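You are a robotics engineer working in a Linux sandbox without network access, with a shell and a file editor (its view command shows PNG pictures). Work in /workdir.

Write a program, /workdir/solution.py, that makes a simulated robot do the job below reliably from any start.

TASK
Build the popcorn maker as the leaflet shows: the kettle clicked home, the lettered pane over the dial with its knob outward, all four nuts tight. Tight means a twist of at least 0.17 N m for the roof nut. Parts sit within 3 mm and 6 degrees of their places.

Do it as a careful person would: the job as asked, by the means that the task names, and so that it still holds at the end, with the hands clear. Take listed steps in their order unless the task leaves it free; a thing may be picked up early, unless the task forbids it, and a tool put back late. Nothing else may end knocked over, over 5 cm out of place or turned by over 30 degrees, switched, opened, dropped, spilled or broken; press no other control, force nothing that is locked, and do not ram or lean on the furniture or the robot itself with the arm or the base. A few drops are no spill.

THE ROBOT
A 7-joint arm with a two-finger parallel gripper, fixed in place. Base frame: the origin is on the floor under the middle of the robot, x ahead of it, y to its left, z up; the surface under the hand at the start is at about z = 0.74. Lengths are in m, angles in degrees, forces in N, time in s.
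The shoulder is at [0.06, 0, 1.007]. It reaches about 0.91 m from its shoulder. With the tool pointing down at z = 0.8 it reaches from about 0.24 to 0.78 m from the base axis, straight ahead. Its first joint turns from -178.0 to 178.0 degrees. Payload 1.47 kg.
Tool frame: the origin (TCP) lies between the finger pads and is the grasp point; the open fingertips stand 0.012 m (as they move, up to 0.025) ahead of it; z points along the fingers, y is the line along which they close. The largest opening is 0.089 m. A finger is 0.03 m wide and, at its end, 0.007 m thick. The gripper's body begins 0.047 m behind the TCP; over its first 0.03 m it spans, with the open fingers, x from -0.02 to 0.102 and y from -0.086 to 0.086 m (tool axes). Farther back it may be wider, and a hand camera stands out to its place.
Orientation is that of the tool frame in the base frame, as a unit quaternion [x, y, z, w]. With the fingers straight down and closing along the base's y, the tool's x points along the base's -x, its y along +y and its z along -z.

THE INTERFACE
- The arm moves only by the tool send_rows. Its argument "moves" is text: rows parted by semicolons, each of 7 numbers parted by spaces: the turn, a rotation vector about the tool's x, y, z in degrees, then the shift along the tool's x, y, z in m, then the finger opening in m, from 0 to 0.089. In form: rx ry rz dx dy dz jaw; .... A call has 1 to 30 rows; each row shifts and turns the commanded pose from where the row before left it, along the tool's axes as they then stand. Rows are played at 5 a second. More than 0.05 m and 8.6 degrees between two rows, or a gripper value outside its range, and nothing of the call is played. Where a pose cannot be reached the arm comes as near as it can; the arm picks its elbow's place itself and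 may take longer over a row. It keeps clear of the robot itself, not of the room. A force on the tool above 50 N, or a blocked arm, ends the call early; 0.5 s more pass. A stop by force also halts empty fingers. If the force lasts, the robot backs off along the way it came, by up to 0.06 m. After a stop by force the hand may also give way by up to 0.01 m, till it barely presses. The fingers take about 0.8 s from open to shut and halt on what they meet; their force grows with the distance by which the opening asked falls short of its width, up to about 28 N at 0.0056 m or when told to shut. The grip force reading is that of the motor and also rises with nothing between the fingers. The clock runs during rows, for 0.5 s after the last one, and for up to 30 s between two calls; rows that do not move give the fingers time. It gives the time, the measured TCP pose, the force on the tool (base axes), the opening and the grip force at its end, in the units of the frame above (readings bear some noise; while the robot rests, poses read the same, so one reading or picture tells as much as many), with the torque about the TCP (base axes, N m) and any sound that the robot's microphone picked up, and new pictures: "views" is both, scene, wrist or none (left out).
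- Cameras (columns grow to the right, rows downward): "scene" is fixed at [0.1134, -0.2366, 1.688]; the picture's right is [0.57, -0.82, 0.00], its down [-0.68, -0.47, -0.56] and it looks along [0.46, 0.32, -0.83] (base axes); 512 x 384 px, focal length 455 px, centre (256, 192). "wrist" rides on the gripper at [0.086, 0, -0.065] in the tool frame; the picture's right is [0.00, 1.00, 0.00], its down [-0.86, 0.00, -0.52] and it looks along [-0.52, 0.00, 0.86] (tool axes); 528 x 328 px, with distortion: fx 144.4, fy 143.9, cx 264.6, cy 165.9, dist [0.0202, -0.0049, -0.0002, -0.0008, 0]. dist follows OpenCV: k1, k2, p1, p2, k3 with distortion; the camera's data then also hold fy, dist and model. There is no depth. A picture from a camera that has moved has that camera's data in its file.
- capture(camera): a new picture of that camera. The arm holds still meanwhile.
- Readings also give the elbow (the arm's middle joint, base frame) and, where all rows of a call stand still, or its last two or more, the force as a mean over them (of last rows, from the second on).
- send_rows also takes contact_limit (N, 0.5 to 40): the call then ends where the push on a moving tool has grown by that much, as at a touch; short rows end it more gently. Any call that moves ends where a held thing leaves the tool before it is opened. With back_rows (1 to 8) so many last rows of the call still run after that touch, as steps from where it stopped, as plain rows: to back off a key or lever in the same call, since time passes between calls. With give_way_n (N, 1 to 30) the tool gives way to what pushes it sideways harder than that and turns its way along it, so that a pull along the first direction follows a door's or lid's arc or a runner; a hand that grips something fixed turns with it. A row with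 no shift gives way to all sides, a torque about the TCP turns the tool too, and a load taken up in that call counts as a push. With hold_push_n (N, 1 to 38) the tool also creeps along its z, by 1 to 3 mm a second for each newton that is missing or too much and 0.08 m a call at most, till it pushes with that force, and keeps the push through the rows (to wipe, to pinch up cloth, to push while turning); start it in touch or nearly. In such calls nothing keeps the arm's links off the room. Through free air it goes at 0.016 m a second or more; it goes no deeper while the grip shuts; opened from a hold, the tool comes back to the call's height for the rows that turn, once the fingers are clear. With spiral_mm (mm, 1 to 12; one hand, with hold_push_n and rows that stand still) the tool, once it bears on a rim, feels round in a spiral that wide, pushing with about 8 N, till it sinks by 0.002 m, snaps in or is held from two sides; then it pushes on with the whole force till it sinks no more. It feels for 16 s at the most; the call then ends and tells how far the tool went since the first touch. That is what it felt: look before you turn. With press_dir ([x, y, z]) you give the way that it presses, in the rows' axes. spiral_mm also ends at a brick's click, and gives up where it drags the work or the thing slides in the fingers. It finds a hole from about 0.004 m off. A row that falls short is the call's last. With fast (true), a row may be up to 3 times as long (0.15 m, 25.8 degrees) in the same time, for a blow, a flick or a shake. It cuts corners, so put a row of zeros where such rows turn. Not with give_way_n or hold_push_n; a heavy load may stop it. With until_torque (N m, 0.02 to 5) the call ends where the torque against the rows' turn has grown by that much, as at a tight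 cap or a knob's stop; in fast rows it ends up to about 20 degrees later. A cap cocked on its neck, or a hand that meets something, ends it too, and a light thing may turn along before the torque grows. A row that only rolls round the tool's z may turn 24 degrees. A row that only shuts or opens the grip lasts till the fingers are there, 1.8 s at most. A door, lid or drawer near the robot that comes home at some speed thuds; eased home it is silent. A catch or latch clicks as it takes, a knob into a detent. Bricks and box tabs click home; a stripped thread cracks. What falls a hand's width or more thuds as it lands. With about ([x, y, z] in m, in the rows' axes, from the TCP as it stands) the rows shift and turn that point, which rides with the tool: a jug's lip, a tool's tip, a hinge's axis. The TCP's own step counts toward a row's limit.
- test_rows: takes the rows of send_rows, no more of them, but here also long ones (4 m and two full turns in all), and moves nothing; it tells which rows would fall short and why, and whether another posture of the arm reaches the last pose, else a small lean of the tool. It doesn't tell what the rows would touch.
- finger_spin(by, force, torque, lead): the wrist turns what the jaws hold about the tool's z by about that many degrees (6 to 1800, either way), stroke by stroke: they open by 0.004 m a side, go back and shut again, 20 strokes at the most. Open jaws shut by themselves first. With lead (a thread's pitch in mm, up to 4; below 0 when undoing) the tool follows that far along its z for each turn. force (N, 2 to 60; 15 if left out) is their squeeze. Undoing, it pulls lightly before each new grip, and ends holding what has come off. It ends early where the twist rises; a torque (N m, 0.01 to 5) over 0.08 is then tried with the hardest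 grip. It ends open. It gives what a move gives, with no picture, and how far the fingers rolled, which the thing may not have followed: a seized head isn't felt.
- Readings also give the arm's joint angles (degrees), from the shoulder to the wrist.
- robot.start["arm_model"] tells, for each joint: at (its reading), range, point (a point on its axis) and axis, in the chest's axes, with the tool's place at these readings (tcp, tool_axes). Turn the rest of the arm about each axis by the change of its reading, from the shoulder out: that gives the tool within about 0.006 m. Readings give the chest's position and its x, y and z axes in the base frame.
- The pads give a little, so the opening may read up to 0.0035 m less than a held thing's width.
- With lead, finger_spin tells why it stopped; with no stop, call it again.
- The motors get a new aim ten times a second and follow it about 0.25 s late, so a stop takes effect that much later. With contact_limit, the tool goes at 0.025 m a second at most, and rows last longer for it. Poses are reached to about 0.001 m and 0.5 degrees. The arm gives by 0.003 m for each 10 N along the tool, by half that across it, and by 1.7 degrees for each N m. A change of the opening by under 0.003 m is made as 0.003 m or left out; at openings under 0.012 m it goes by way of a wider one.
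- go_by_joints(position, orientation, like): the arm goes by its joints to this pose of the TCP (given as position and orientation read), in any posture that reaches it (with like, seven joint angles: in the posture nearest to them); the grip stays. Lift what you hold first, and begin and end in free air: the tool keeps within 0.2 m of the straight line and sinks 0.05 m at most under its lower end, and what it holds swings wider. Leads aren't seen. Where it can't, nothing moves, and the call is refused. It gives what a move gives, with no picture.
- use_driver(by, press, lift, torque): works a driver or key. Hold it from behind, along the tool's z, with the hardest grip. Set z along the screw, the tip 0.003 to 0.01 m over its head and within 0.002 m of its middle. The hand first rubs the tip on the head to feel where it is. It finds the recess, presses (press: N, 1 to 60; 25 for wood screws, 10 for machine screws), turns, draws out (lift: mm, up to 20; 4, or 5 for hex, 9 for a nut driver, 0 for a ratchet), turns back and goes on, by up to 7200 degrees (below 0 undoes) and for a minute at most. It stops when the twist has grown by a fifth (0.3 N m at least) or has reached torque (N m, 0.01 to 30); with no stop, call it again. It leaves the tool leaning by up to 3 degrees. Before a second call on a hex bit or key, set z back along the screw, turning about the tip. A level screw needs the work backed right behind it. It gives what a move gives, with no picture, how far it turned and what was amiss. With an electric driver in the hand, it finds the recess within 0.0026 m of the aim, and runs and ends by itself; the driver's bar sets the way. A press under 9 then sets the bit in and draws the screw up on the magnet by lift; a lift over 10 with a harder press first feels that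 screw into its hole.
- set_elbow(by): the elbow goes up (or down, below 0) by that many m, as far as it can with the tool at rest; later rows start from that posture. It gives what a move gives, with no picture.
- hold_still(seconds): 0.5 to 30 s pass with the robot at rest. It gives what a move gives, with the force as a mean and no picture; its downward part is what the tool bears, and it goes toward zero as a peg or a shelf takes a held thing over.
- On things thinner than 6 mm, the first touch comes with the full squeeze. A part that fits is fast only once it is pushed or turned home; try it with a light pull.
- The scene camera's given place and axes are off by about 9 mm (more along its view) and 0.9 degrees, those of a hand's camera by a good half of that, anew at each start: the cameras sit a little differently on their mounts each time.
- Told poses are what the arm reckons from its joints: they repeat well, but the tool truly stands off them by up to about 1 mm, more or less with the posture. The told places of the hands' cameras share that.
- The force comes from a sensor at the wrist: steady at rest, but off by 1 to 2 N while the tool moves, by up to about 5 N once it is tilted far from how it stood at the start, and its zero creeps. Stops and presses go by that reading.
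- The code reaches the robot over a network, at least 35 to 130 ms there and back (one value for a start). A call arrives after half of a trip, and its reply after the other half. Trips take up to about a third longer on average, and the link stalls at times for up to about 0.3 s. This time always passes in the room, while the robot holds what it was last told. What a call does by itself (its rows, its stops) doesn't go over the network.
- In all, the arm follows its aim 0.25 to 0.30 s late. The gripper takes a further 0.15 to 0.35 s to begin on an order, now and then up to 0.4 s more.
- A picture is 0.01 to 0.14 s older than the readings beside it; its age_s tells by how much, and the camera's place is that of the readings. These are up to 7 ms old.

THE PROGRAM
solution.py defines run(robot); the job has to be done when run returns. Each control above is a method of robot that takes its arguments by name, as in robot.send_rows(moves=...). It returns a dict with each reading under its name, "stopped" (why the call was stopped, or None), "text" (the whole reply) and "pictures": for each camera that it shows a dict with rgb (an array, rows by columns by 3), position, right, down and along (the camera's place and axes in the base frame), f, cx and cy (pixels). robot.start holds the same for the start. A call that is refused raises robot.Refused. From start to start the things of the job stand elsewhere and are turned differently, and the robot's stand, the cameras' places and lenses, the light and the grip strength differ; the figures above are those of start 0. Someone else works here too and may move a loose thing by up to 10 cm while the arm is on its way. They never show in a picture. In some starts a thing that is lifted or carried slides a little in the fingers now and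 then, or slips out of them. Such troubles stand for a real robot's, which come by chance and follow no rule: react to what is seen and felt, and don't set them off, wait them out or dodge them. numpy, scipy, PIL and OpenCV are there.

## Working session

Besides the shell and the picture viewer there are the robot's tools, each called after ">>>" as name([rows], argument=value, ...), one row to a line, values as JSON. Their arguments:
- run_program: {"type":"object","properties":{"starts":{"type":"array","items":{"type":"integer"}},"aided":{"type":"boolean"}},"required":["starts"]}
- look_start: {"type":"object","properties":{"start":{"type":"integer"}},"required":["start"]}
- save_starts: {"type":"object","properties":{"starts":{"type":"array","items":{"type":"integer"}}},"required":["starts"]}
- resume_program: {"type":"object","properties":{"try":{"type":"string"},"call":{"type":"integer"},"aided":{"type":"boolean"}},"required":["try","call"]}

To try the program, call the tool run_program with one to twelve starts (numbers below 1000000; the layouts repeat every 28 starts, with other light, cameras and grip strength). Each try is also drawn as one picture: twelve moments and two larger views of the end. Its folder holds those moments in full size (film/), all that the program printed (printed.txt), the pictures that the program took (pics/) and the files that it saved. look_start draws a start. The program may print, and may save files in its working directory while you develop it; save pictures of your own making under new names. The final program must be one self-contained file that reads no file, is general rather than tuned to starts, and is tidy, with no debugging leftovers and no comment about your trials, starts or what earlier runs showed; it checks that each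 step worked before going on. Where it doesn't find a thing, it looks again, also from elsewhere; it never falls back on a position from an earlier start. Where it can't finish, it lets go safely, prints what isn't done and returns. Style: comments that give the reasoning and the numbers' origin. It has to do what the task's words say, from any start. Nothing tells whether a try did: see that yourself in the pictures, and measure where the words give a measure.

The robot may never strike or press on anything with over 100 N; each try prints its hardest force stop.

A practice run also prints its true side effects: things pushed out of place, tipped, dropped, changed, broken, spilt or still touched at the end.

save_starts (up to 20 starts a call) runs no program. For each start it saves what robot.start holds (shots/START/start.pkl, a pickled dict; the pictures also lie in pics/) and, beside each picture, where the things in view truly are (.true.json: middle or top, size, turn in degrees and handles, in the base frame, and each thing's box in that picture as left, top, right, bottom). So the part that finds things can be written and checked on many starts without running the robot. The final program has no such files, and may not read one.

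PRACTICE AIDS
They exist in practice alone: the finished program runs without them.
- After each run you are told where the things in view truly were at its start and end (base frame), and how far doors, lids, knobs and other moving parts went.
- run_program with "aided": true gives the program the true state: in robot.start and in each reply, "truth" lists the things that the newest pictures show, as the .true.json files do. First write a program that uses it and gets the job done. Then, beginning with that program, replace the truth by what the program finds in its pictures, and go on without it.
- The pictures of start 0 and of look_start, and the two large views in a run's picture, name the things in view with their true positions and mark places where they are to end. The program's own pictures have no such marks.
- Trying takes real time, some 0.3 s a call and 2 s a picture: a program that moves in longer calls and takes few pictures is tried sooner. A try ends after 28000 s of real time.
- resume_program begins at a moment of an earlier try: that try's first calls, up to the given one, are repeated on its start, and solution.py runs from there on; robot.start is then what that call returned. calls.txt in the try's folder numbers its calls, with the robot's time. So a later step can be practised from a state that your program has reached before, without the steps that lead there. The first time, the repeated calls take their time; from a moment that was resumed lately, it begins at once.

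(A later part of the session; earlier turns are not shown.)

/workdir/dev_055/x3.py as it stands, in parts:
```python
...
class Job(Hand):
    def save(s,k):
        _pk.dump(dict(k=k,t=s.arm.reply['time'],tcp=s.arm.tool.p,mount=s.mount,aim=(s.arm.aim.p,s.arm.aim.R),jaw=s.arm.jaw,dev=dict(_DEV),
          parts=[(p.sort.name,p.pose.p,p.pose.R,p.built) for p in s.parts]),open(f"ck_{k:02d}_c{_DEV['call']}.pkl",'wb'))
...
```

>>> run_program(starts=[272,273,274,275,276,277,278,279,280,281,282,283])

```text
start 272: the program ran to its end; ended at 2057 s after 811 calls; force stops 0; side effects: none; picture: runs/055_start272/film.png
truly, at the start (base frame, m): popcorn maker base middle [0.582, 0.111, 0.839], turned -178.0 degrees; popcorn catcher middle [0.644, 0.313, 0.76], turned -122.0 degrees; kernel stirrer middle [0.426, -0.128, 0.756], turned 165.0 degrees; kettle lid middle [0.569, -0.069, 0.759], turned -2.0 degrees; corner post middle [0.523, 0.475, 0.81], turned -90.0 degrees; corner post middle [0.523, 0.405, 0.81], turned -90.0 degrees; corner post middle [0.523, 0.335, 0.81], turned -90.0 degrees; corner post middle [0.523, 0.265, 0.81], turned -90.0 degrees; side pane middle [0.726, -0.23, 0.807], turned -90.0 degrees; side pane middle [0.661, -0.23, 0.807], turned -90.0 degrees; side pane middle [0.596, -0.23, 0.807], turned -90.0 degrees; hatch pane middle [0.525, -0.23, 0.807], turned -90.0 degrees; popcorn maker roof middle [0.659, 0.505, 0.767], turned -165.0 degrees; popping kettle middle [0.78, -0.103, 0.768], turned 100.0 degrees; roof nut middle [0.4, 0.092, 0.749], turned 49.0 degrees; roof nut middle [0.498, -0.089, 0.757], turned -108.0 degrees
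truly, at the end (base frame, m): popcorn maker base middle [0.579, 0.109, 0.839], turned -179.0 degrees; popcorn catcher middle [0.579, 0.104, 0.81], turned -180.0 degrees; corner post middle [0.513, 0.169, 0.856], turned -90.0 degrees; corner post middle [0.514, 0.038, 0.856], turned -88.0 degrees; corner post middle [0.643, 0.17, 0.856], turned -87.0 degrees; side pane middle [0.513, 0.103, 0.857], turned -89.0 degrees; hatch pane middle [0.577, 0.176, 0.857], turned -179.0 degrees; popcorn maker roof middle [0.578, 0.104, 0.937], turned -179.0 degrees; roof nut middle [0.513, 0.169, 0.932], turned -14.0 degrees; roof nut middle [0.645, 0.04, 0.932], turned -133.0 degrees; roof nut middle [0.515, 0.039, 0.932], turned 176.0 degrees; roof nut middle [0.643, 0.17, 0.932], turned 42.0 degrees; popcorn maker board middle [0.621, 0.09, 0.756], turned -90.0 degrees; popcorn maker leaflet middle [0.879, 0.322, 0.873], turned -90.0 degrees
Mishap: a part slipped out of the fingers.
The popcorn maker is built.

start 273: the program ran to its end; ended at 1970 s after 759 calls; force stops 0; side effects: none; picture: runs/055_start273/film.png
truly, at the start (base frame, m): popcorn maker base middle [0.664, -0.06, 0.839], turned -90.0 degrees; popcorn catcher middle [0.678, 0.11, 0.76], turned -90.0 degrees; kernel stirrer middle [0.521, 0.052, 0.764], turned -130.0 degrees; kettle lid middle [0.604, -0.222, 0.759], turned 180.0 degrees; corner post middle [0.523, 0.325, 0.81], turned -90.0 degrees; corner post middle [0.523, 0.255, 0.81], turned -90.0 degrees; corner post middle [0.523, 0.185, 0.81], turned -90.0 degrees; corner post middle [0.523, 0.115, 0.81], turned -90.0 degrees; side pane middle [0.726, -0.38, 0.807], turned -90.0 degrees; side pane middle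 [0.661, -0.38, 0.807], turned -90.0 degrees; side pane middle [0.596, -0.38, 0.807], turned -90.0 degrees; hatch pane middle [0.525, -0.38, 0.807], turned -90.0 degrees; popcorn maker roof middle [0.668, 0.275, 0.767], turned -90.0 degrees; popping kettle middle [0.729, -0.201, 0.772], turned 96.0 degrees; roof nut middle [0.372, -0.025, 0.749], turned 140.0 degrees; roof nut middle [0.468, 0.244, 0.749], turned 44.0 degrees
truly, at the end (base frame, m): popcorn maker base middle [0.623, -0.055, 0.839], turned -90.0 degrees; popcorn catcher middle [0.628, -0.054, 0.81], turned -90.0 degrees; corner post middle [0.562, 0.011, 0.856], turned -90.0 degrees; corner post middle [0.563, -0.12, 0.856], turned -91.0 degrees; corner post middle [0.693, -0.119, 0.856], turned -91.0 degrees; corner post middle [0.692, 0.011, 0.856], turned -90.0 degrees; side pane middle [0.628, 0.01, 0.857], turned 0.0 degrees; side pane middle [0.628, -0.119, 0.857], turned 0.0 degrees; side pane middle [0.693, -0.054, 0.857], turned -90.0 degrees; hatch pane middle [0.556, -0.054, 0.857], turned -90.0 degrees; popcorn maker roof middle [0.628, -0.054, 0.937], turned -90.0 degrees; roof nut middle [0.692, -0.12, 0.932], turned 97.0 degrees; roof nut middle [0.562, 0.01, 0.932], turned -41.0 degrees; roof nut middle [0.692, 0.01, 0.932], turned -163.0 degrees; roof nut middle [0.562, -0.12, 0.932], turned 10.0 degrees; popcorn maker board middle [0.623, -0.06, 0.756], turned -90.0 degrees
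Mishap: a part slipped out of the fingers.
The popcorn maker is built.

start 274: the program ran to its end; ended at 1912 s after 771 calls; force stops 0; side effects: none; picture: runs/055_start274/film.png
truly, at the start (base frame, m): popcorn maker base middle [0.664, 0.04, 0.839], turned -90.0 degrees; popcorn catcher middle [0.678, 0.21, 0.76], turned -90.0 degrees; kernel stirrer middle [0.449, -0.28, 0.756], turned -15.0 degrees; kettle lid middle [0.588, -0.159, 0.759], turned 1.0 degrees; corner post middle [0.523, 0.425, 0.81], turned -90.0 degrees; corner post middle [0.523, 0.355, 0.81], turned -90.0 degrees; corner post middle [0.523, 0.285, 0.81], turned -90.0 degrees; corner post middle [0.523, 0.215, 0.81], turned -90.0 degrees; side pane middle [0.726, -0.28, 0.807], turned -90.0 degrees; side pane middle [0.661, -0.28, 0.807], turned -90.0 degrees; side pane middle [0.596, -0.28, 0.807], turned -90.0 degrees; hatch pane middle [0.525, -0.28, 0.807], turned -90.0 degrees; popcorn maker roof middle [0.668, 0.375, 0.767], turned -90.0 degrees; popping kettle middle [0.735, -0.128, 0.772], turned 0.0 degrees; roof nut middle [0.337, 0.193, 0.749], turned -150.0 degrees; roof nut middle [0.529, -0.099, 0.757], turned 66.0 degrees
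truly, at the end (base frame, m): popcorn maker base middle [0.622, 0.037, 0.839], turned -89.0 degrees; popcorn catcher middle [0.626, 0.038, 0.81], turned -89.0 degrees; corner post middle [0.56, 0.102, 0.856], turned -89.0 degrees; corner post middle [0.562, -0.029, 0.856], turned -90.0 degrees; corner post middle [0.692, -0.027, 0.856], turned -89.0 degrees; corner post middle [0.691, 0.103, 0.856], turned -90.0 degrees; side pane middle [0.626, 0.102, 0.857], turned 1.0 degrees; side pane middle [0.691, 0.037, 0.857], turned 90.0 degrees; hatch pane middle [0.555, 0.036, 0.857], turned -89.0 degrees; popcorn maker roof middle [0.627, 0.038, 0.937], turned -89.0 degrees; roof nut middle [0.69, 0.103, 0.932], turned 167.0 degrees; roof nut middle [0.56, 0.102, 0.932], turned 105.0 degrees; roof nut middle [0.562, -0.028, 0.932], turned 135.0 degrees; roof nut middle [0.692, -0.027, 0.932], turned 169.0 degrees; popcorn maker board middle [0.623, 0.04, 0.756], turned -90.0 degrees; popcorn maker leaflet middle [0.881, 0.24, 0.873], turned -90.0 degrees
The popcorn maker is built.

start 275: the program ran to its end; ended at 1936 s after 727 calls; force stops 0; side effects: none; picture: runs/055_start275/film.png
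truly, at the start (base frame, m): popcorn maker base middle [0.671, 0.032, 0.839], turned -176.0 degrees; popcorn catcher middle [0.678, 0.21, 0.76], turned -90.0 degrees; kernel stirrer middle [0.514, -0.1, 0.764], turned 160.0 degrees; kettle lid middle [0.618, -0.143, 0.759], turned -21.0 degrees; corner post middle [0.523, 0.425, 0.81], turned -90.0 degrees; corner post middle [0.523, 0.355, 0.81], turned -90.0 degrees; corner post middle [0.523, 0.285, 0.81], turned -90.0 degrees; corner post middle [0.523, 0.215, 0.81], turned -90.0 degrees; side pane middle [0.726, -0.28, 0.807], turned -90.0 degrees; side pane middle [0.661, -0.28, 0.807], turned -90.0 degrees; side pane middle [0.596, -0.28, 0.807], turned -90.0 degrees; hatch pane middle [0.525, -0.28, 0.807], turned -90.0 degrees; popcorn maker roof middle [0.663, 0.409, 0.767], turned -168.0 degrees; popping kettle middle [0.712, -0.166, 0.772], turned 164.0 degrees; roof nut middle [0.463, 0.211, 0.752], turned 88.0 degrees; roof nut middle [0.436, 0.055, 0.749], turned 97.0 degrees
truly, at the end (base frame, m): popcorn maker base middle [0.63, 0.031, 0.839], turned -176.0 degrees; popcorn catcher middle [0.63, 0.027, 0.81], turned -86.0 degrees; corner post middle [0.561, 0.087, 0.856], turned -85.0 degrees; corner post middle [0.57, -0.042, 0.856], turned -86.0 degrees; corner post middle [0.7, -0.033, 0.856], turned -87.0 degrees; corner post middle [0.691, 0.097, 0.856], turned -86.0 degrees; side pane middle [0.566, 0.022, 0.857], turned -86.0 degrees; side pane middle [0.696, 0.031, 0.857], turned -86.0 degrees; hatch pane middle [0.626, 0.098, 0.857], turned -176.0 degrees; popcorn maker roof middle [0.631, 0.027, 0.937], turned -176.0 degrees; roof nut middle [0.691, 0.097, 0.932], turned -144.0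 degrees; roof nut middle [0.561, 0.087, 0.932], turned -8.0 degrees; roof nut middle [0.57, -0.042, 0.932], turned -73.0 degrees; roof nut middle [0.7, -0.033, 0.932], turned 51.0 degrees; popcorn maker board middle [0.623, 0.04, 0.756], turned -90.0 degrees; popcorn maker leaflet middle [0.878, 0.28, 0.873], turned -90.0 degrees
The popcorn maker is built.

start 276: the program ran to its end; ended at 2004 s after 765 calls; force stops 0; side effects: none; picture: runs/055_start276/film.png
truly, at the start (base frame, m): popcorn maker base middle [0.664, 0.14, 0.839], turned -90.0 degrees; popcorn catcher middle [0.678, 0.31, 0.76], turned -90.0 degrees; kernel stirrer middle [0.376, -0.106, 0.756], turned -111.0 degrees; kettle lid middle [0.589, -0.06, 0.759], turned -8.0 degrees; corner post middle [0.523, 0.525, 0.81], turned -90.0 degrees; corner post middle [0.523, 0.455, 0.81], turned -90.0 degrees; corner post middle [0.523, 0.385, 0.81], turned -90.0 degrees; corner post middle [0.523, 0.315, 0.81], turned -90.0 degrees; side pane middle [0.726, -0.18, 0.807], turned -90.0 degrees; side pane middle [0.661, -0.18, 0.807], turned -90.0 degrees; side pane middle [0.596, -0.18, 0.807], turned -90.0 degrees; hatch pane middle [0.525, -0.18, 0.807], turned -90.0 degrees; popcorn maker roof middle [0.668, 0.475, 0.767], turned -90.0 degrees; popping kettle middle [0.684, -0.074, 0.772], turned -97.0 degrees; roof nut middle [0.422, 0.097, 0.749], turned -119.0 degrees; roof nut middle [0.381, 0.207, 0.749], turned -5.0 degrees
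truly, at the end (base frame, m): popcorn maker base middle [0.626, 0.128, 0.839], turned -91.0 degrees; popcorn catcher middle [0.63, 0.128, 0.81], turned 179.0 degrees; corner post middle [0.694, 0.061, 0.856], turned 178.0 degrees; corner post middle [0.566, 0.193, 0.856], turned -92.0 degrees; corner post middle [0.564, 0.064, 0.856], turned -93.0 degrees; corner post middle [0.696, 0.192, 0.856], turned -92.0 degrees; side pane middle [0.632, 0.193, 0.857], turned -1.0 degrees; side pane middle [0.695, 0.127, 0.857], turned 89.0 degrees; hatch pane middle [0.56, 0.129, 0.857], turned -91.0 degrees; popcorn maker roof middle [0.631, 0.128, 0.937], turned -91.0 degrees; popping kettle middle [0.63, 0.128, 0.85], turned -156.0 degrees; roof nut middle [0.564, 0.064, 0.932], turned 178.0 degrees; roof nut middle [0.696, 0.191, 0.932], turned -45.0 degrees; roof nut middle [0.566, 0.194, 0.932], turned 38.0 degrees; roof nut middle [0.694, 0.061, 0.932], turned -77.0 degrees; popcorn maker board middle [0.623, 0.14, 0.756], turned -90.0 degrees
The popcorn maker is built.

start 277: the program ran to its end; ended at 2070 s after 820 calls; force stops 0; side effects: none; picture: runs/055_start277/film.png
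truly, at the start (base frame, m): popcorn maker base middle [0.662, 0.022, 0.839], turned 90.0 degrees; popcorn catcher middle [0.624, 0.216, 0.76], turned -8.0 degrees; kernel stirrer middle [0.474, 0.09, 0.762], turned 166.0 degrees; kettle lid middle [0.581, -0.14, 0.759], turned 3.0 degrees; corner post middle [0.523, 0.425, 0.81], turned -90.0 degrees; corner post middle [0.523, 0.355, 0.81], turned -90.0 degrees; corner post middle [0.523, 0.285, 0.81], turned -90.0 degrees; corner post middle [0.523, 0.215, 0.81], turned -90.0 degrees; side pane middle [0.726, -0.28, 0.807], turned -90.0 degrees; side pane middle [0.661, -0.28, 0.807], turned -90.0 degrees; side pane middle [0.596, -0.28, 0.807], turned -90.0 degrees; hatch pane middle [0.525, -0.28, 0.807], turned -90.0 degrees; popcorn maker roof middle [0.663, 0.444, 0.767], turned 163.0 degrees; popping kettle middle [0.722, -0.177, 0.772], turned 5.0 degrees; roof nut middle [0.318, 0.25, 0.749], turned 178.0 degrees; roof nut middle [0.376, -0.044, 0.749], turned 52.0 degrees
truly, at the end (base frame, m): popcorn maker base middle [0.627, 0.02, 0.839], turned 90.0 degrees; popcorn catcher middle [0.623, 0.021, 0.81], turned 0.0 degrees; corner post middle [0.558, 0.086, 0.856], turned -90.0 degrees; corner post middle [0.558, -0.044, 0.856], turned -90.0 degrees; corner post middle [0.688, -0.045, 0.856], turned -91.0 degrees; corner post middle [0.689, 0.085, 0.856], turned -91.0 degrees; side pane middle [0.623, -0.044, 0.857], turned 0.0 degrees; side pane middle [0.624, 0.085, 0.857], turned -1.0 degrees; side pane middle [0.558, 0.022, 0.857], turned 90.0 degrees; hatch pane middle [0.695, 0.02, 0.857], turned 90.0 degrees; popcorn maker roof middle [0.624, 0.021, 0.937], turned 90.0 degrees; popping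 kettle middle [0.623, 0.02, 0.85], turned -71.0 degrees; roof nut middle [0.558, 0.086, 0.932], turned 101.0 degrees; roof nut middle [0.688, 0.085, 0.932], turned 57.0 degrees; roof nut middle [0.558, -0.044, 0.932], turned -134.0 degrees; roof nut middle [0.688, -0.045, 0.932], turned 146.0 degrees
Mishap: a part slipped out of the fingers.
Mishap: a part slipped out of the fingers.
Mishap: a part slipped out of the fingers.
The popcorn maker is built.

start 278: the program ran to its end; ended at 2143 s after 825 calls; force stops 0; side effects: none; picture: runs/055_start278/film.png
truly, at the start (base frame, m): popcorn maker base middle [0.665, 0.049, 0.839], turned -173.0 degrees; popcorn catcher middle [0.728, 0.26, 0.76], turned -90.0 degrees; kernel stirrer middle [0.481, 0.069, 0.756], turned -2.0 degrees; kettle lid middle [0.655, -0.114, 0.759], turned 152.0 degrees; corner post middle [0.573, 0.475, 0.81], turned -90.0 degrees; corner post middle [0.573, 0.405, 0.81], turned -90.0 degrees; corner post middle [0.573, 0.335, 0.81], turned -90.0 degrees; corner post middle [0.573, 0.265, 0.81], turned -90.0 degrees; side pane middle [0.776, -0.23, 0.807], turned -90.0 degrees; side pane middle [0.711, -0.23, 0.807], turned -90.0 degrees; side pane middle [0.646, -0.23, 0.807], turned -90.0 degrees; hatch pane middle [0.575, -0.23, 0.807], turned -90.0 degrees; popcorn maker roof middle [0.718, 0.425, 0.767], turned -90.0 degrees; popping kettle middle [0.76, -0.105, 0.772], turned 139.0 degrees; roof nut middle [0.466, -0.004, 0.749], turned 153.0 degrees; roof nut middle [0.567, 0.181, 0.757], turned 98.0 degrees
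truly, at the end (base frame, m): popcorn maker base middle [0.628, 0.046, 0.839], turned -172.0 degrees; popcorn catcher middle [0.628, 0.042, 0.81], turned -172.0 degrees; corner post middle [0.554, 0.097, 0.856], turned -80.0 degrees; corner post middle [0.574, -0.031, 0.856], turned -83.0 degrees; corner post middle [0.702, -0.012, 0.856], turned -83.0 degrees; corner post middle [0.683, 0.116, 0.856], turned -83.0 degrees; side pane middle [0.693, 0.052, 0.857], turned -81.0 degrees; hatch pane middle [0.618, 0.113, 0.857], turned -171.0 degrees; popcorn maker roof middle [0.629, 0.043, 0.937], turned -82.0 degrees; roof nut middle [0.702, -0.013, 0.932], turned -70.0 degrees; roof nut middle [0.683, 0.116, 0.932], turned 52.0 degrees; roof nut middle [0.554, 0.097, 0.932], turned -63.0 degrees; roof nut middle [0.573, -0.031, 0.932], turned -85.0 degrees; popcorn maker board middle [0.673, 0.09, 0.756], turned -90.0 degrees; popcorn maker leaflet middle [0.934, 0.315, 0.873], turned -90.0 degrees
Mishap: a part slipped out of the fingers.
The popcorn maker is built.

start 279: the program ran to its end; ended at 1889 s after 704 calls; force stops 0; side effects: none; picture: runs/055_start279/film.png
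truly, at the start (base frame, m): popcorn maker base middle [0.664, 0.04, 0.839], turned -90.0 degrees; popcorn catcher middle [0.678, 0.21, 0.76], turned -90.0 degrees; kernel stirrer middle [0.503, 0.151, 0.764], turned -128.0 degrees; kettle lid middle [0.618, -0.125, 0.759], turned -90.0 degrees; corner post middle [0.523, 0.425, 0.81], turned -90.0 degrees; corner post middle [0.523, 0.355, 0.81], turned -90.0 degrees; corner post middle [0.523, 0.285, 0.81], turned -90.0 degrees; corner post middle [0.523, 0.215, 0.81], turned -90.0 degrees; side pane middle [0.726, -0.28, 0.807], turned -90.0 degrees; side pane middle [0.661, -0.28, 0.807], turned -90.0 degrees; side pane middle [0.596, -0.28, 0.807], turned -90.0 degrees; hatch pane middle [0.525, -0.28, 0.807], turned -90.0 degrees; popcorn maker roof middle [0.668, 0.375, 0.767], turned -90.0 degrees; popping kettle middle [0.756, -0.162, 0.772], turned 37.0 degrees; roof nut middle [0.432, -0.032, 0.749], turned 137.0 degrees; roof nut middle [0.437, 0.204, 0.749], turned 150.0 degrees
truly, at the end (base frame, m): popcorn maker base middle [0.622, 0.037, 0.839], turned -90.0 degrees; popcorn catcher middle [0.627, 0.038, 0.81], turned -90.0 degrees; corner post middle [0.561, 0.103, 0.856], turned -91.0 degrees; corner post middle [0.561, -0.027, 0.856], turned -88.0 degrees; corner post middle [0.691, -0.027, 0.856], turned -88.0 degrees; corner post middle [0.691, 0.103, 0.856], turned -90.0 degrees; side pane middle [0.626, -0.027, 0.857], turned 0.0 degrees; side pane middle [0.626, 0.102, 0.857], turned 0.0 degrees; side pane middle [0.691, 0.038, 0.857], turned 90.0 degrees; hatch pane middle [0.555, 0.038, 0.857], turned -90.0 degrees; popcorn maker roof middle [0.626, 0.038, 0.937], turned -90.0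 degrees; popping kettle middle [0.626, 0.037, 0.85], turned 81.0 degrees; roof nut middle [0.691, 0.102, 0.932], turned 160.0 degrees; roof nut middle [0.561, 0.102, 0.932], turned 54.0 degrees; roof nut middle [0.691, -0.028, 0.932], turned -66.0 degrees; roof nut middle [0.561, -0.028, 0.932], turned 122.0 degrees
The popcorn maker is built.

start 280: the program ran to its end; ended at 2041 s after 790 calls; force stops 0; side effects: none; picture: runs/055_start280/film.png
truly, at the start (base frame, m): popcorn maker base middle [0.664, 0.09, 0.839], turned -90.0 degrees; popcorn catcher middle [0.64, 0.287, 0.76], turned -75.0 degrees; kernel stirrer middle [0.466, -0.258, 0.756], turned 106.0 degrees; kettle lid middle [0.569, -0.099, 0.759], turned 148.0 degrees; corner post middle [0.523, 0.475, 0.81], turned -90.0 degrees; corner post middle [0.523, 0.405, 0.81], turned -90.0 degrees; corner post middle [0.523, 0.335, 0.81], turned -90.0 degrees; corner post middle [0.523, 0.265, 0.81], turned -90.0 degrees; side pane middle [0.726, -0.23, 0.807], turned -90.0 degrees; side pane middle [0.661, -0.23, 0.807], turned -90.0 degrees; side pane middle [0.596, -0.23, 0.807], turned -90.0 degrees; hatch pane middle [0.525, -0.23, 0.807], turned -90.0 degrees; popcorn maker roof middle [0.645, 0.481, 0.767], turned -6.0 degrees; popping kettle middle [0.719, -0.095, 0.772], turned -147.0 degrees; roof nut middle [0.414, 0.098, 0.749], turned -110.0 degrees; roof nut middle [0.464, 0.008, 0.749], turned -177.0 degrees
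truly, at the end (base frame, m): popcorn maker base middle [0.622, 0.083, 0.839], turned -90.0 degrees; popcorn catcher middle [0.626, 0.083, 0.81], turned -91.0 degrees; corner post middle [0.561, 0.148, 0.856], turned -179.0 degrees; corner post middle [0.561, 0.018, 0.856], turned -89.0 degrees; corner post middle [0.691, 0.018, 0.856], turned -88.0 degrees; corner post middle [0.691, 0.148, 0.856], turned -87.0 degrees; side pane middle [0.626, 0.147, 0.857], turned 0.0 degrees; side pane middle [0.692, 0.083, 0.857], turned 90.0 degrees; hatch pane middle [0.555, 0.083, 0.857], turned -90.0 degrees; popcorn maker roof middle [0.626, 0.082, 0.937], turned 0.0 degrees; popping kettle middle [0.626, 0.083, 0.85], turned -117.0 degrees; roof nut middle [0.691, 0.148, 0.932], turned -139.0 degrees; roof nut middle [0.561, 0.018, 0.932], turned 171.0 degrees; roof nut middle [0.691, 0.018, 0.932], turned 137.0 degrees; roof nut middle [0.561, 0.148, 0.932], turned -24.0 degrees; popcorn maker board middle [0.623, 0.09, 0.756], turned -90.0 degrees
Mishap: the catcher has slid too far in the fingers.
Mishap: the fingers missed the lid.
The popcorn maker is built.

start 281: the program ran to its end; ended at 1916 s after 715 calls; force stops 0; side effects: none; picture: runs/055_start281/film.png
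truly, at the start (base frame, m): popcorn maker base middle [0.66, -0.051, 0.839], turned 95.0 degrees; popcorn catcher middle [0.678, 0.11, 0.76], turned -90.0 degrees; kernel stirrer middle [0.487, -0.239, 0.764], turned 150.0 degrees; kettle lid middle [0.607, -0.269, 0.759], turned -61.0 degrees; corner post middle [0.523, 0.325, 0.81], turned -90.0 degrees; corner post middle [0.523, 0.255, 0.81], turned -90.0 degrees; corner post middle [0.523, 0.185, 0.81], turned -90.0 degrees; corner post middle [0.523, 0.115, 0.81], turned -90.0 degrees; side pane middle [0.726, -0.38, 0.807], turned -90.0 degrees; side pane middle [0.661, -0.38, 0.807], turned -90.0 degrees; side pane middle [0.596, -0.38, 0.807], turned -90.0 degrees; hatch pane middle [0.525, -0.38, 0.807], turned -90.0 degrees; popcorn maker roof middle [0.649, 0.344, 0.767], turned 97.0 degrees; popping kettle middle [0.73, -0.269, 0.772], turned 31.0 degrees; roof nut middle [0.477, 0.385, 0.749], turned -71.0 degrees; roof nut middle [0.414, 0.032, 0.749], turned -113.0 degrees
truly, at the end (base frame, m): popcorn maker base middle [0.618, -0.047, 0.839], turned 96.0 degrees; popcorn catcher middle [0.615, -0.048, 0.81], turned -84.0 degrees; corner post middle [0.543, 0.01, 0.856], turned -82.0 degrees; corner post middle [0.673, 0.023, 0.856], turned -83.0 degrees; side pane middle [0.608, 0.017, 0.857], turned 5.0 degrees; popcorn maker roof middle [0.614, -0.048, 0.937], turned 96.0 degrees; roof nut middle [0.685, -0.106, 0.932], turned -175.0 degrees; roof nut middle [0.556, -0.119, 0.932], turned -168.0 degrees; roof nut middle [0.543, 0.01, 0.932], turned 123.0 degrees; roof nut middle [0.673, 0.023, 0.932], turned 106.0 degrees; popcorn maker board middle [0.623, -0.06, 0.756], turned -90.0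 degrees; popcorn maker leaflet middle [0.878, 0.18, 0.873], turned -90.0 degrees
Mishap: the catcher is no longer where it was.
The popcorn maker is built.

start 282: the program ran to its end; ended at 1929 s after 739 calls; force stops 0; side effects: none; picture: runs/055_start282/film.png
truly, at the start (base frame, m): popcorn maker base middle [0.664, -0.06, 0.839], turned -90.0 degrees; popcorn catcher middle [0.635, 0.104, 0.76], turned -76.0 degrees; kernel stirrer middle [0.414, -0.145, 0.756], turned -92.0 degrees; kettle lid middle [0.56, -0.243, 0.759], turned 16.0 degrees; corner post middle [0.523, 0.325, 0.81], turned -90.0 degrees; corner post middle [0.523, 0.255, 0.81], turned -90.0 degrees; corner post middle [0.523, 0.185, 0.81], turned -90.0 degrees; corner post middle [0.523, 0.115, 0.81], turned -90.0 degrees; side pane middle [0.726, -0.38, 0.807], turned -90.0 degrees; side pane middle [0.661, -0.38, 0.807], turned -90.0 degrees; side pane middle [0.596, -0.38, 0.807], turned -90.0 degrees; hatch pane middle [0.525, -0.38, 0.807], turned -90.0 degrees; popcorn maker roof middle [0.663, 0.31, 0.767], turned -103.0 degrees; popping kettle middle [0.728, -0.213, 0.772], turned 158.0 degrees; roof nut middle [0.468, -0.16, 0.749], turned -46.0 degrees; roof nut middle [0.405, -0.07, 0.749], turned -68.0 degrees
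truly, at the end (base frame, m): popcorn maker base middle [0.623, -0.056, 0.839], turned -90.0 degrees; popcorn catcher middle [0.628, -0.056, 0.81], turned -90.0 degrees; corner post middle [0.563, 0.009, 0.856], turned -89.0 degrees; corner post middle [0.563, -0.121, 0.856], turned -91.0 degrees; corner post middle [0.693, -0.12, 0.856], turned -92.0 degrees; corner post middle [0.692, 0.01, 0.856], turned -92.0 degrees; side pane middle [0.627, 0.01, 0.857], turned 0.0 degrees; side pane middle [0.692, -0.055, 0.857], turned -89.0 degrees; hatch pane middle [0.557, -0.056, 0.857], turned -90.0 degrees; popcorn maker roof middle [0.628, -0.056, 0.937], turned -180.0 degrees; popping kettle middle [0.627, -0.056, 0.85], turned 171.0 degrees; roof nut middle [0.562, 0.009, 0.932], turned -82.0 degrees; roof nut middle [0.693, -0.121, 0.932], turned -109.0 degrees; roof nut middle [0.692, 0.009, 0.932], turned -108.0 degrees; roof nut middle [0.563, -0.121, 0.932], turned 33.0 degrees; popcorn maker board middle [0.623, -0.06, 0.756], turned -90.0 degrees
The popcorn maker is built.

start 283: the program ran to its end; ended at 1994 s after 767 calls; force stops 0; side effects: none; picture: runs/055_start283/film.png
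truly, at the start (base frame, m): popcorn maker base middle [0.664, 0.04, 0.839], turned -90.0 degrees; popcorn catcher middle [0.707, 0.206, 0.76], turned 171.0 degrees; kernel stirrer middle [0.511, 0.062, 0.764], turned 162.0 degrees; kettle lid middle [0.61, -0.173, 0.759], turned 2.0 degrees; corner post middle [0.523, 0.425, 0.81], turned -90.0 degrees; corner post middle [0.523, 0.355, 0.81], turned -90.0 degrees; corner post middle [0.523, 0.285, 0.81], turned -90.0 degrees; corner post middle [0.523, 0.215, 0.81], turned -90.0 degrees; side pane middle [0.726, -0.28, 0.807], turned -90.0 degrees; side pane middle [0.661, -0.28, 0.807], turned -90.0 degrees; side pane middle [0.596, -0.28, 0.807], turned -90.0 degrees; hatch pane middle [0.525, -0.28, 0.807], turned -90.0 degrees; popcorn maker roof middle [0.668, 0.403, 0.767], turned -74.0 degrees; popping kettle middle [0.755, -0.15, 0.772], turned 25.0 degrees; roof nut middle [0.463, -0.079, 0.752], turned 90.0 degrees; roof nut middle [0.36, 0.238, 0.749], turned -148.0 degrees
truly, at the end (base frame, m): popcorn maker base middle [0.623, 0.038, 0.839], turned -90.0 degrees; popcorn catcher middle [0.627, 0.038, 0.81], turned 90.0 degrees; corner post middle [0.561, 0.103, 0.856], turned -89.0 degrees; corner post middle [0.562, -0.027, 0.856], turned -91.0 degrees; corner post middle [0.692, -0.027, 0.856], turned -90.0 degrees; corner post middle [0.691, 0.104, 0.856], turned -89.0 degrees; side pane middle [0.627, -0.027, 0.857], turned 0.0 degrees; side pane middle [0.626, 0.103, 0.857], turned 0.0 degrees; side pane middle [0.691, 0.038, 0.857], turned 90.0 degrees; hatch pane middle [0.556, 0.038, 0.857], turned -90.0 degrees; popcorn maker roof middle [0.627, 0.038, 0.937], turned -90.0 degrees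; roof nut middle [0.692, -0.026, 0.932], turned -6.0 degrees; roof nut middle [0.561, 0.103, 0.932], turned 160.0 degrees; roof nut middle [0.691, 0.104, 0.932], turned -173.0 degrees; roof nut middle [0.562, -0.027, 0.932], turned -169.0 degrees; popcorn maker board middle [0.623, 0.04, 0.756], turned -90.0 degrees
The popcorn maker is built.
```

```bash
cd /workdir && md5sum solution.py solution_055.py && wc -l solution.py && python3 -c "import ast;ast.parse(open('solution.py').read());print('ok')" && grep -nE "open\(|pickle|np\.load|imread|imwrite|truth" solution.py | head; ls runs | tail -15
```

```text
5f776c1e466b0120584dcde3af57330e  solution.py
5f776c1e466b0120584dcde3af57330e  solution_055.py
2516 solution.py
ok
053_start270
053_start271
054_start268
055_start272
055_start273
055_start274
055_start275
055_start276
055_start277
055_start278
055_start279
055_start280
055_start281
055_start282
055_start283
```

View /workdir/runs/055_start281/film.png

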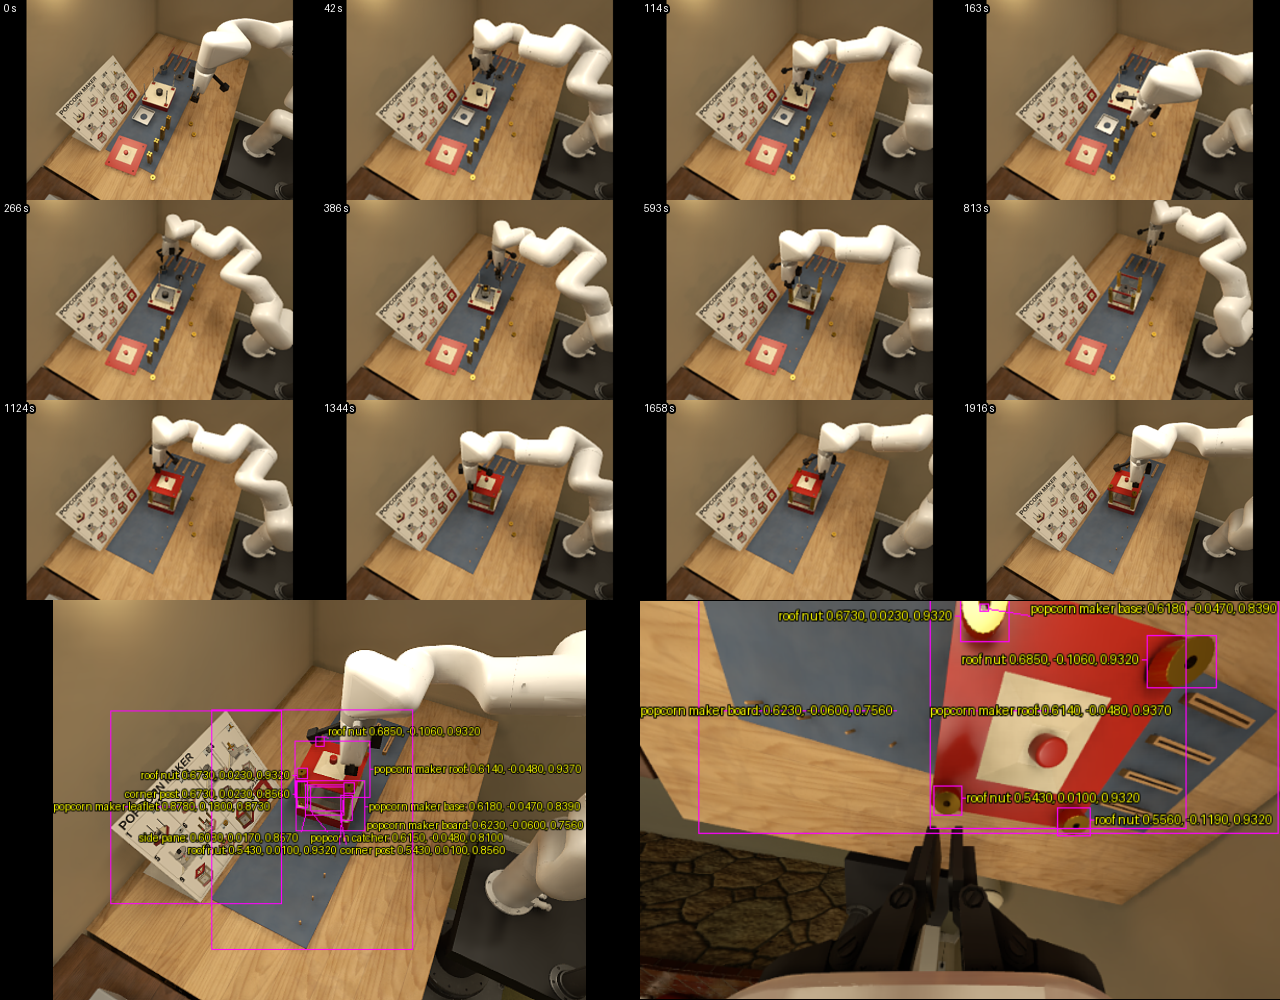

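View /workdir/runs/055_start277/film.png

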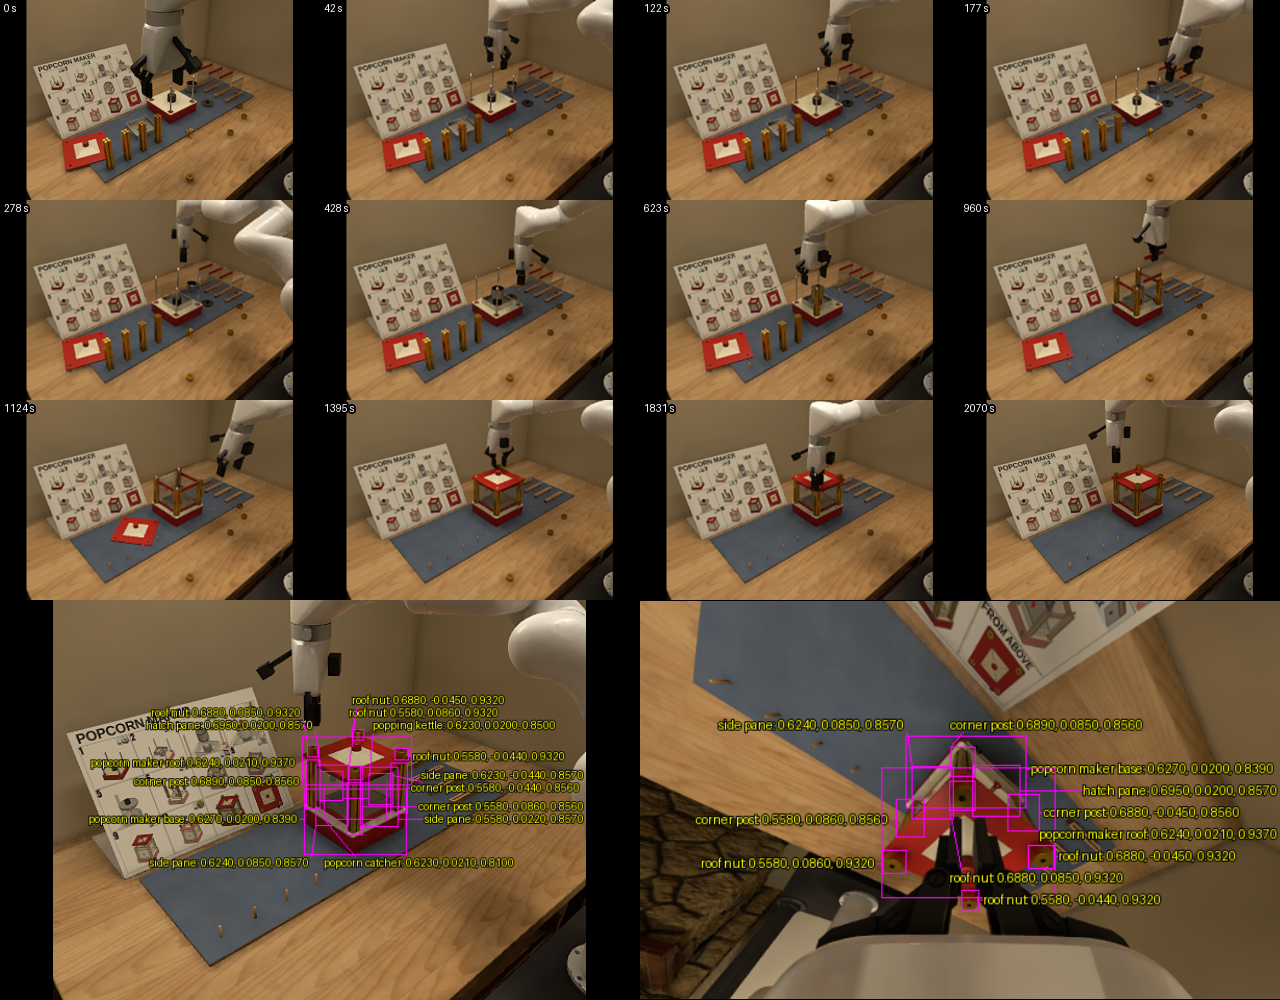

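```bash
cd /workdir && ls runs/055_start281 runs/055_start281/film; ls runs/055_start281/pics | wc -l; cat runs/055_start281/printed.txt | tail -30; ls runs/055_start281/pics | grep png | tail -70 | tr '\n' ' '
```

```text
runs/055_start281:
calls.txt
film
film.png
pics
printed.txt
solution.py

runs/055_start281/film:
00_0s.png
01_42s.png
02_114s.png
03_163s.png
04_266s.png
05_386s.png
06_593s.png
07_813s.png
08_1124s.png
09_1344s.png
10_1658s.png
11_1916s.png
272
Mishap: the catcher is no longer where it was.
The popcorn maker is built.
266_wrist.png 271_wrist.png 274_wrist.png 287_wrist.png 300_wrist.png 302_wrist.png 304_wrist.png 306_wrist.png 312_wrist.png 315_wrist.png 335_wrist.png 337_wrist.png 339_wrist.png 341_wrist.png 347_wrist.png 350_wrist.png 357_wrist.png 370_wrist.png 372_wrist.png 374_wrist.png 376_wrist.png 381_wrist.png 385_wrist.png 403_wrist.png 406_wrist.png 408_wrist.png 417_wrist.png 464_wrist.png 466_wrist.png 468_wrist.png 476_wrist.png 504_wrist.png 506_wrist.png 508_wrist.png 516_wrist.png 545_wrist.png 547_wrist.png 549_wrist.png 560_wrist.png 585_wrist.png 588_wrist.png 590_wrist.png 592_wrist.png 598_wrist.png 601_wrist.png 620_wrist.png 623_wrist.png 625_wrist.png 627_wrist.png 632_wrist.png 635_wrist.png 656_wrist.png 658_wrist.png 660_wrist.png 663_wrist.png 668_wrist.png 671_wrist.png 691_wrist.png 693_wrist.png 695_wrist.png 697_wrist.png 702_wrist.png 705_wrist.png 726_wrist.png 728_wrist.png 730_wrist.png 735_wrist.png 740_wrist.png 743_wrist.png 751_wrist.png 
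```

```bash
cd /workdir && python3 - <<'E'
from PIL import Image, ImageDraw
d='runs/055_start281/pics/'
names=['357','370','372','374','376','381','385','403','406','408','417','464']
W,H=528,328
im=Image.new('RGB',(W*3,H*4))
for i,n in enumerate(names):
    p=Image.open(d+n+'_wrist.png').convert('RGB')
    ImageDraw.Draw(p).text((4,4),n,fill=(255,255,0))
    im.paste(p,((i%3)*W,(i//3)*H))
im.save('/tmp/check281.png')
E
sed -n 355,470p runs/055_start281/calls.txt | cut -c1-110 | awk 'NR%4==0'
```

```text
358 645.2 s send_rows
362 651.9 s send_rows
366 658.7 s capture
370 665.4 s send_rows
374 671.0 s send_rows
378 678.4 s send_rows
382 686.7 s send_rows
386 695.2 s send_rows
390 699.5 s send_rows
394 703.9 s send_rows
398 707.1 s send_rows
402 711.1 s send_rows
406 715.7 s send_rows
410 718.9 s send_rows
414 730.7 s send_rows
418 737.2 s send_rows
422 743.2 s capture
426 749.3 s capture
430 757.0 s send_rows
434 765.0 s capture
438 773.3 s send_rows
442 781.9 s send_rows
446 788.0 s send_rows
450 798.4 s send_rows
454 803.6 s send_rows
458 810.3 s send_rows
462 816.9 s capture
466 824.5 s send_rows
470 830.9 s send_rows
```

View /tmp/check281.png

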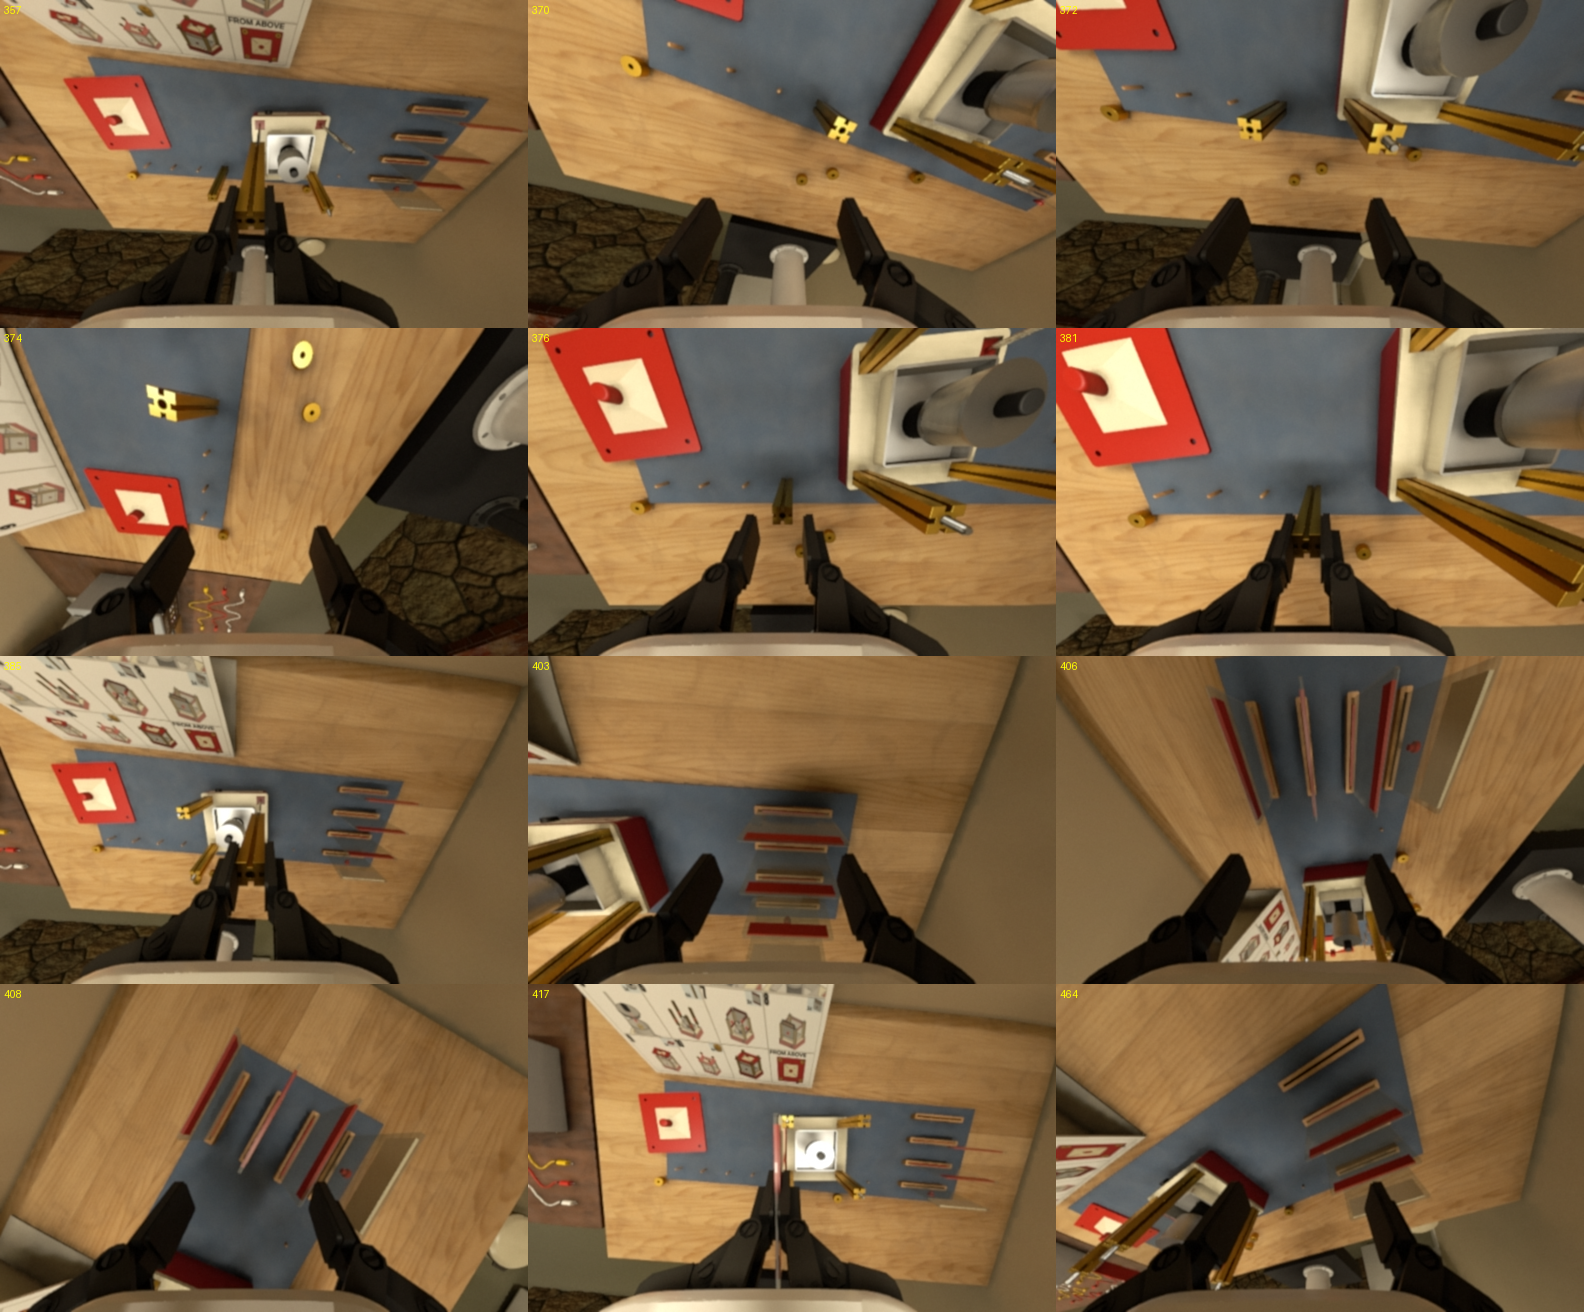

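```bash
cd /workdir && python3 - <<'E'
from PIL import Image, ImageDraw
d='runs/055_start281/pics/'
names=['560','585','588','598','601','632','635','668','671','735','743','751']
W,H=528,328
im=Image.new('RGB',(W*3,H*4))
for i,n in enumerate(names):
    p=Image.open(d+n+'_wrist.png').convert('RGB')
    ImageDraw.Draw(p).text((4,4),n,fill=(255,255,0))
    im.paste(p,((i%3)*W,(i//3)*H))
im.save('/tmp/check281b.png')
E
```

```text
(no output)
```

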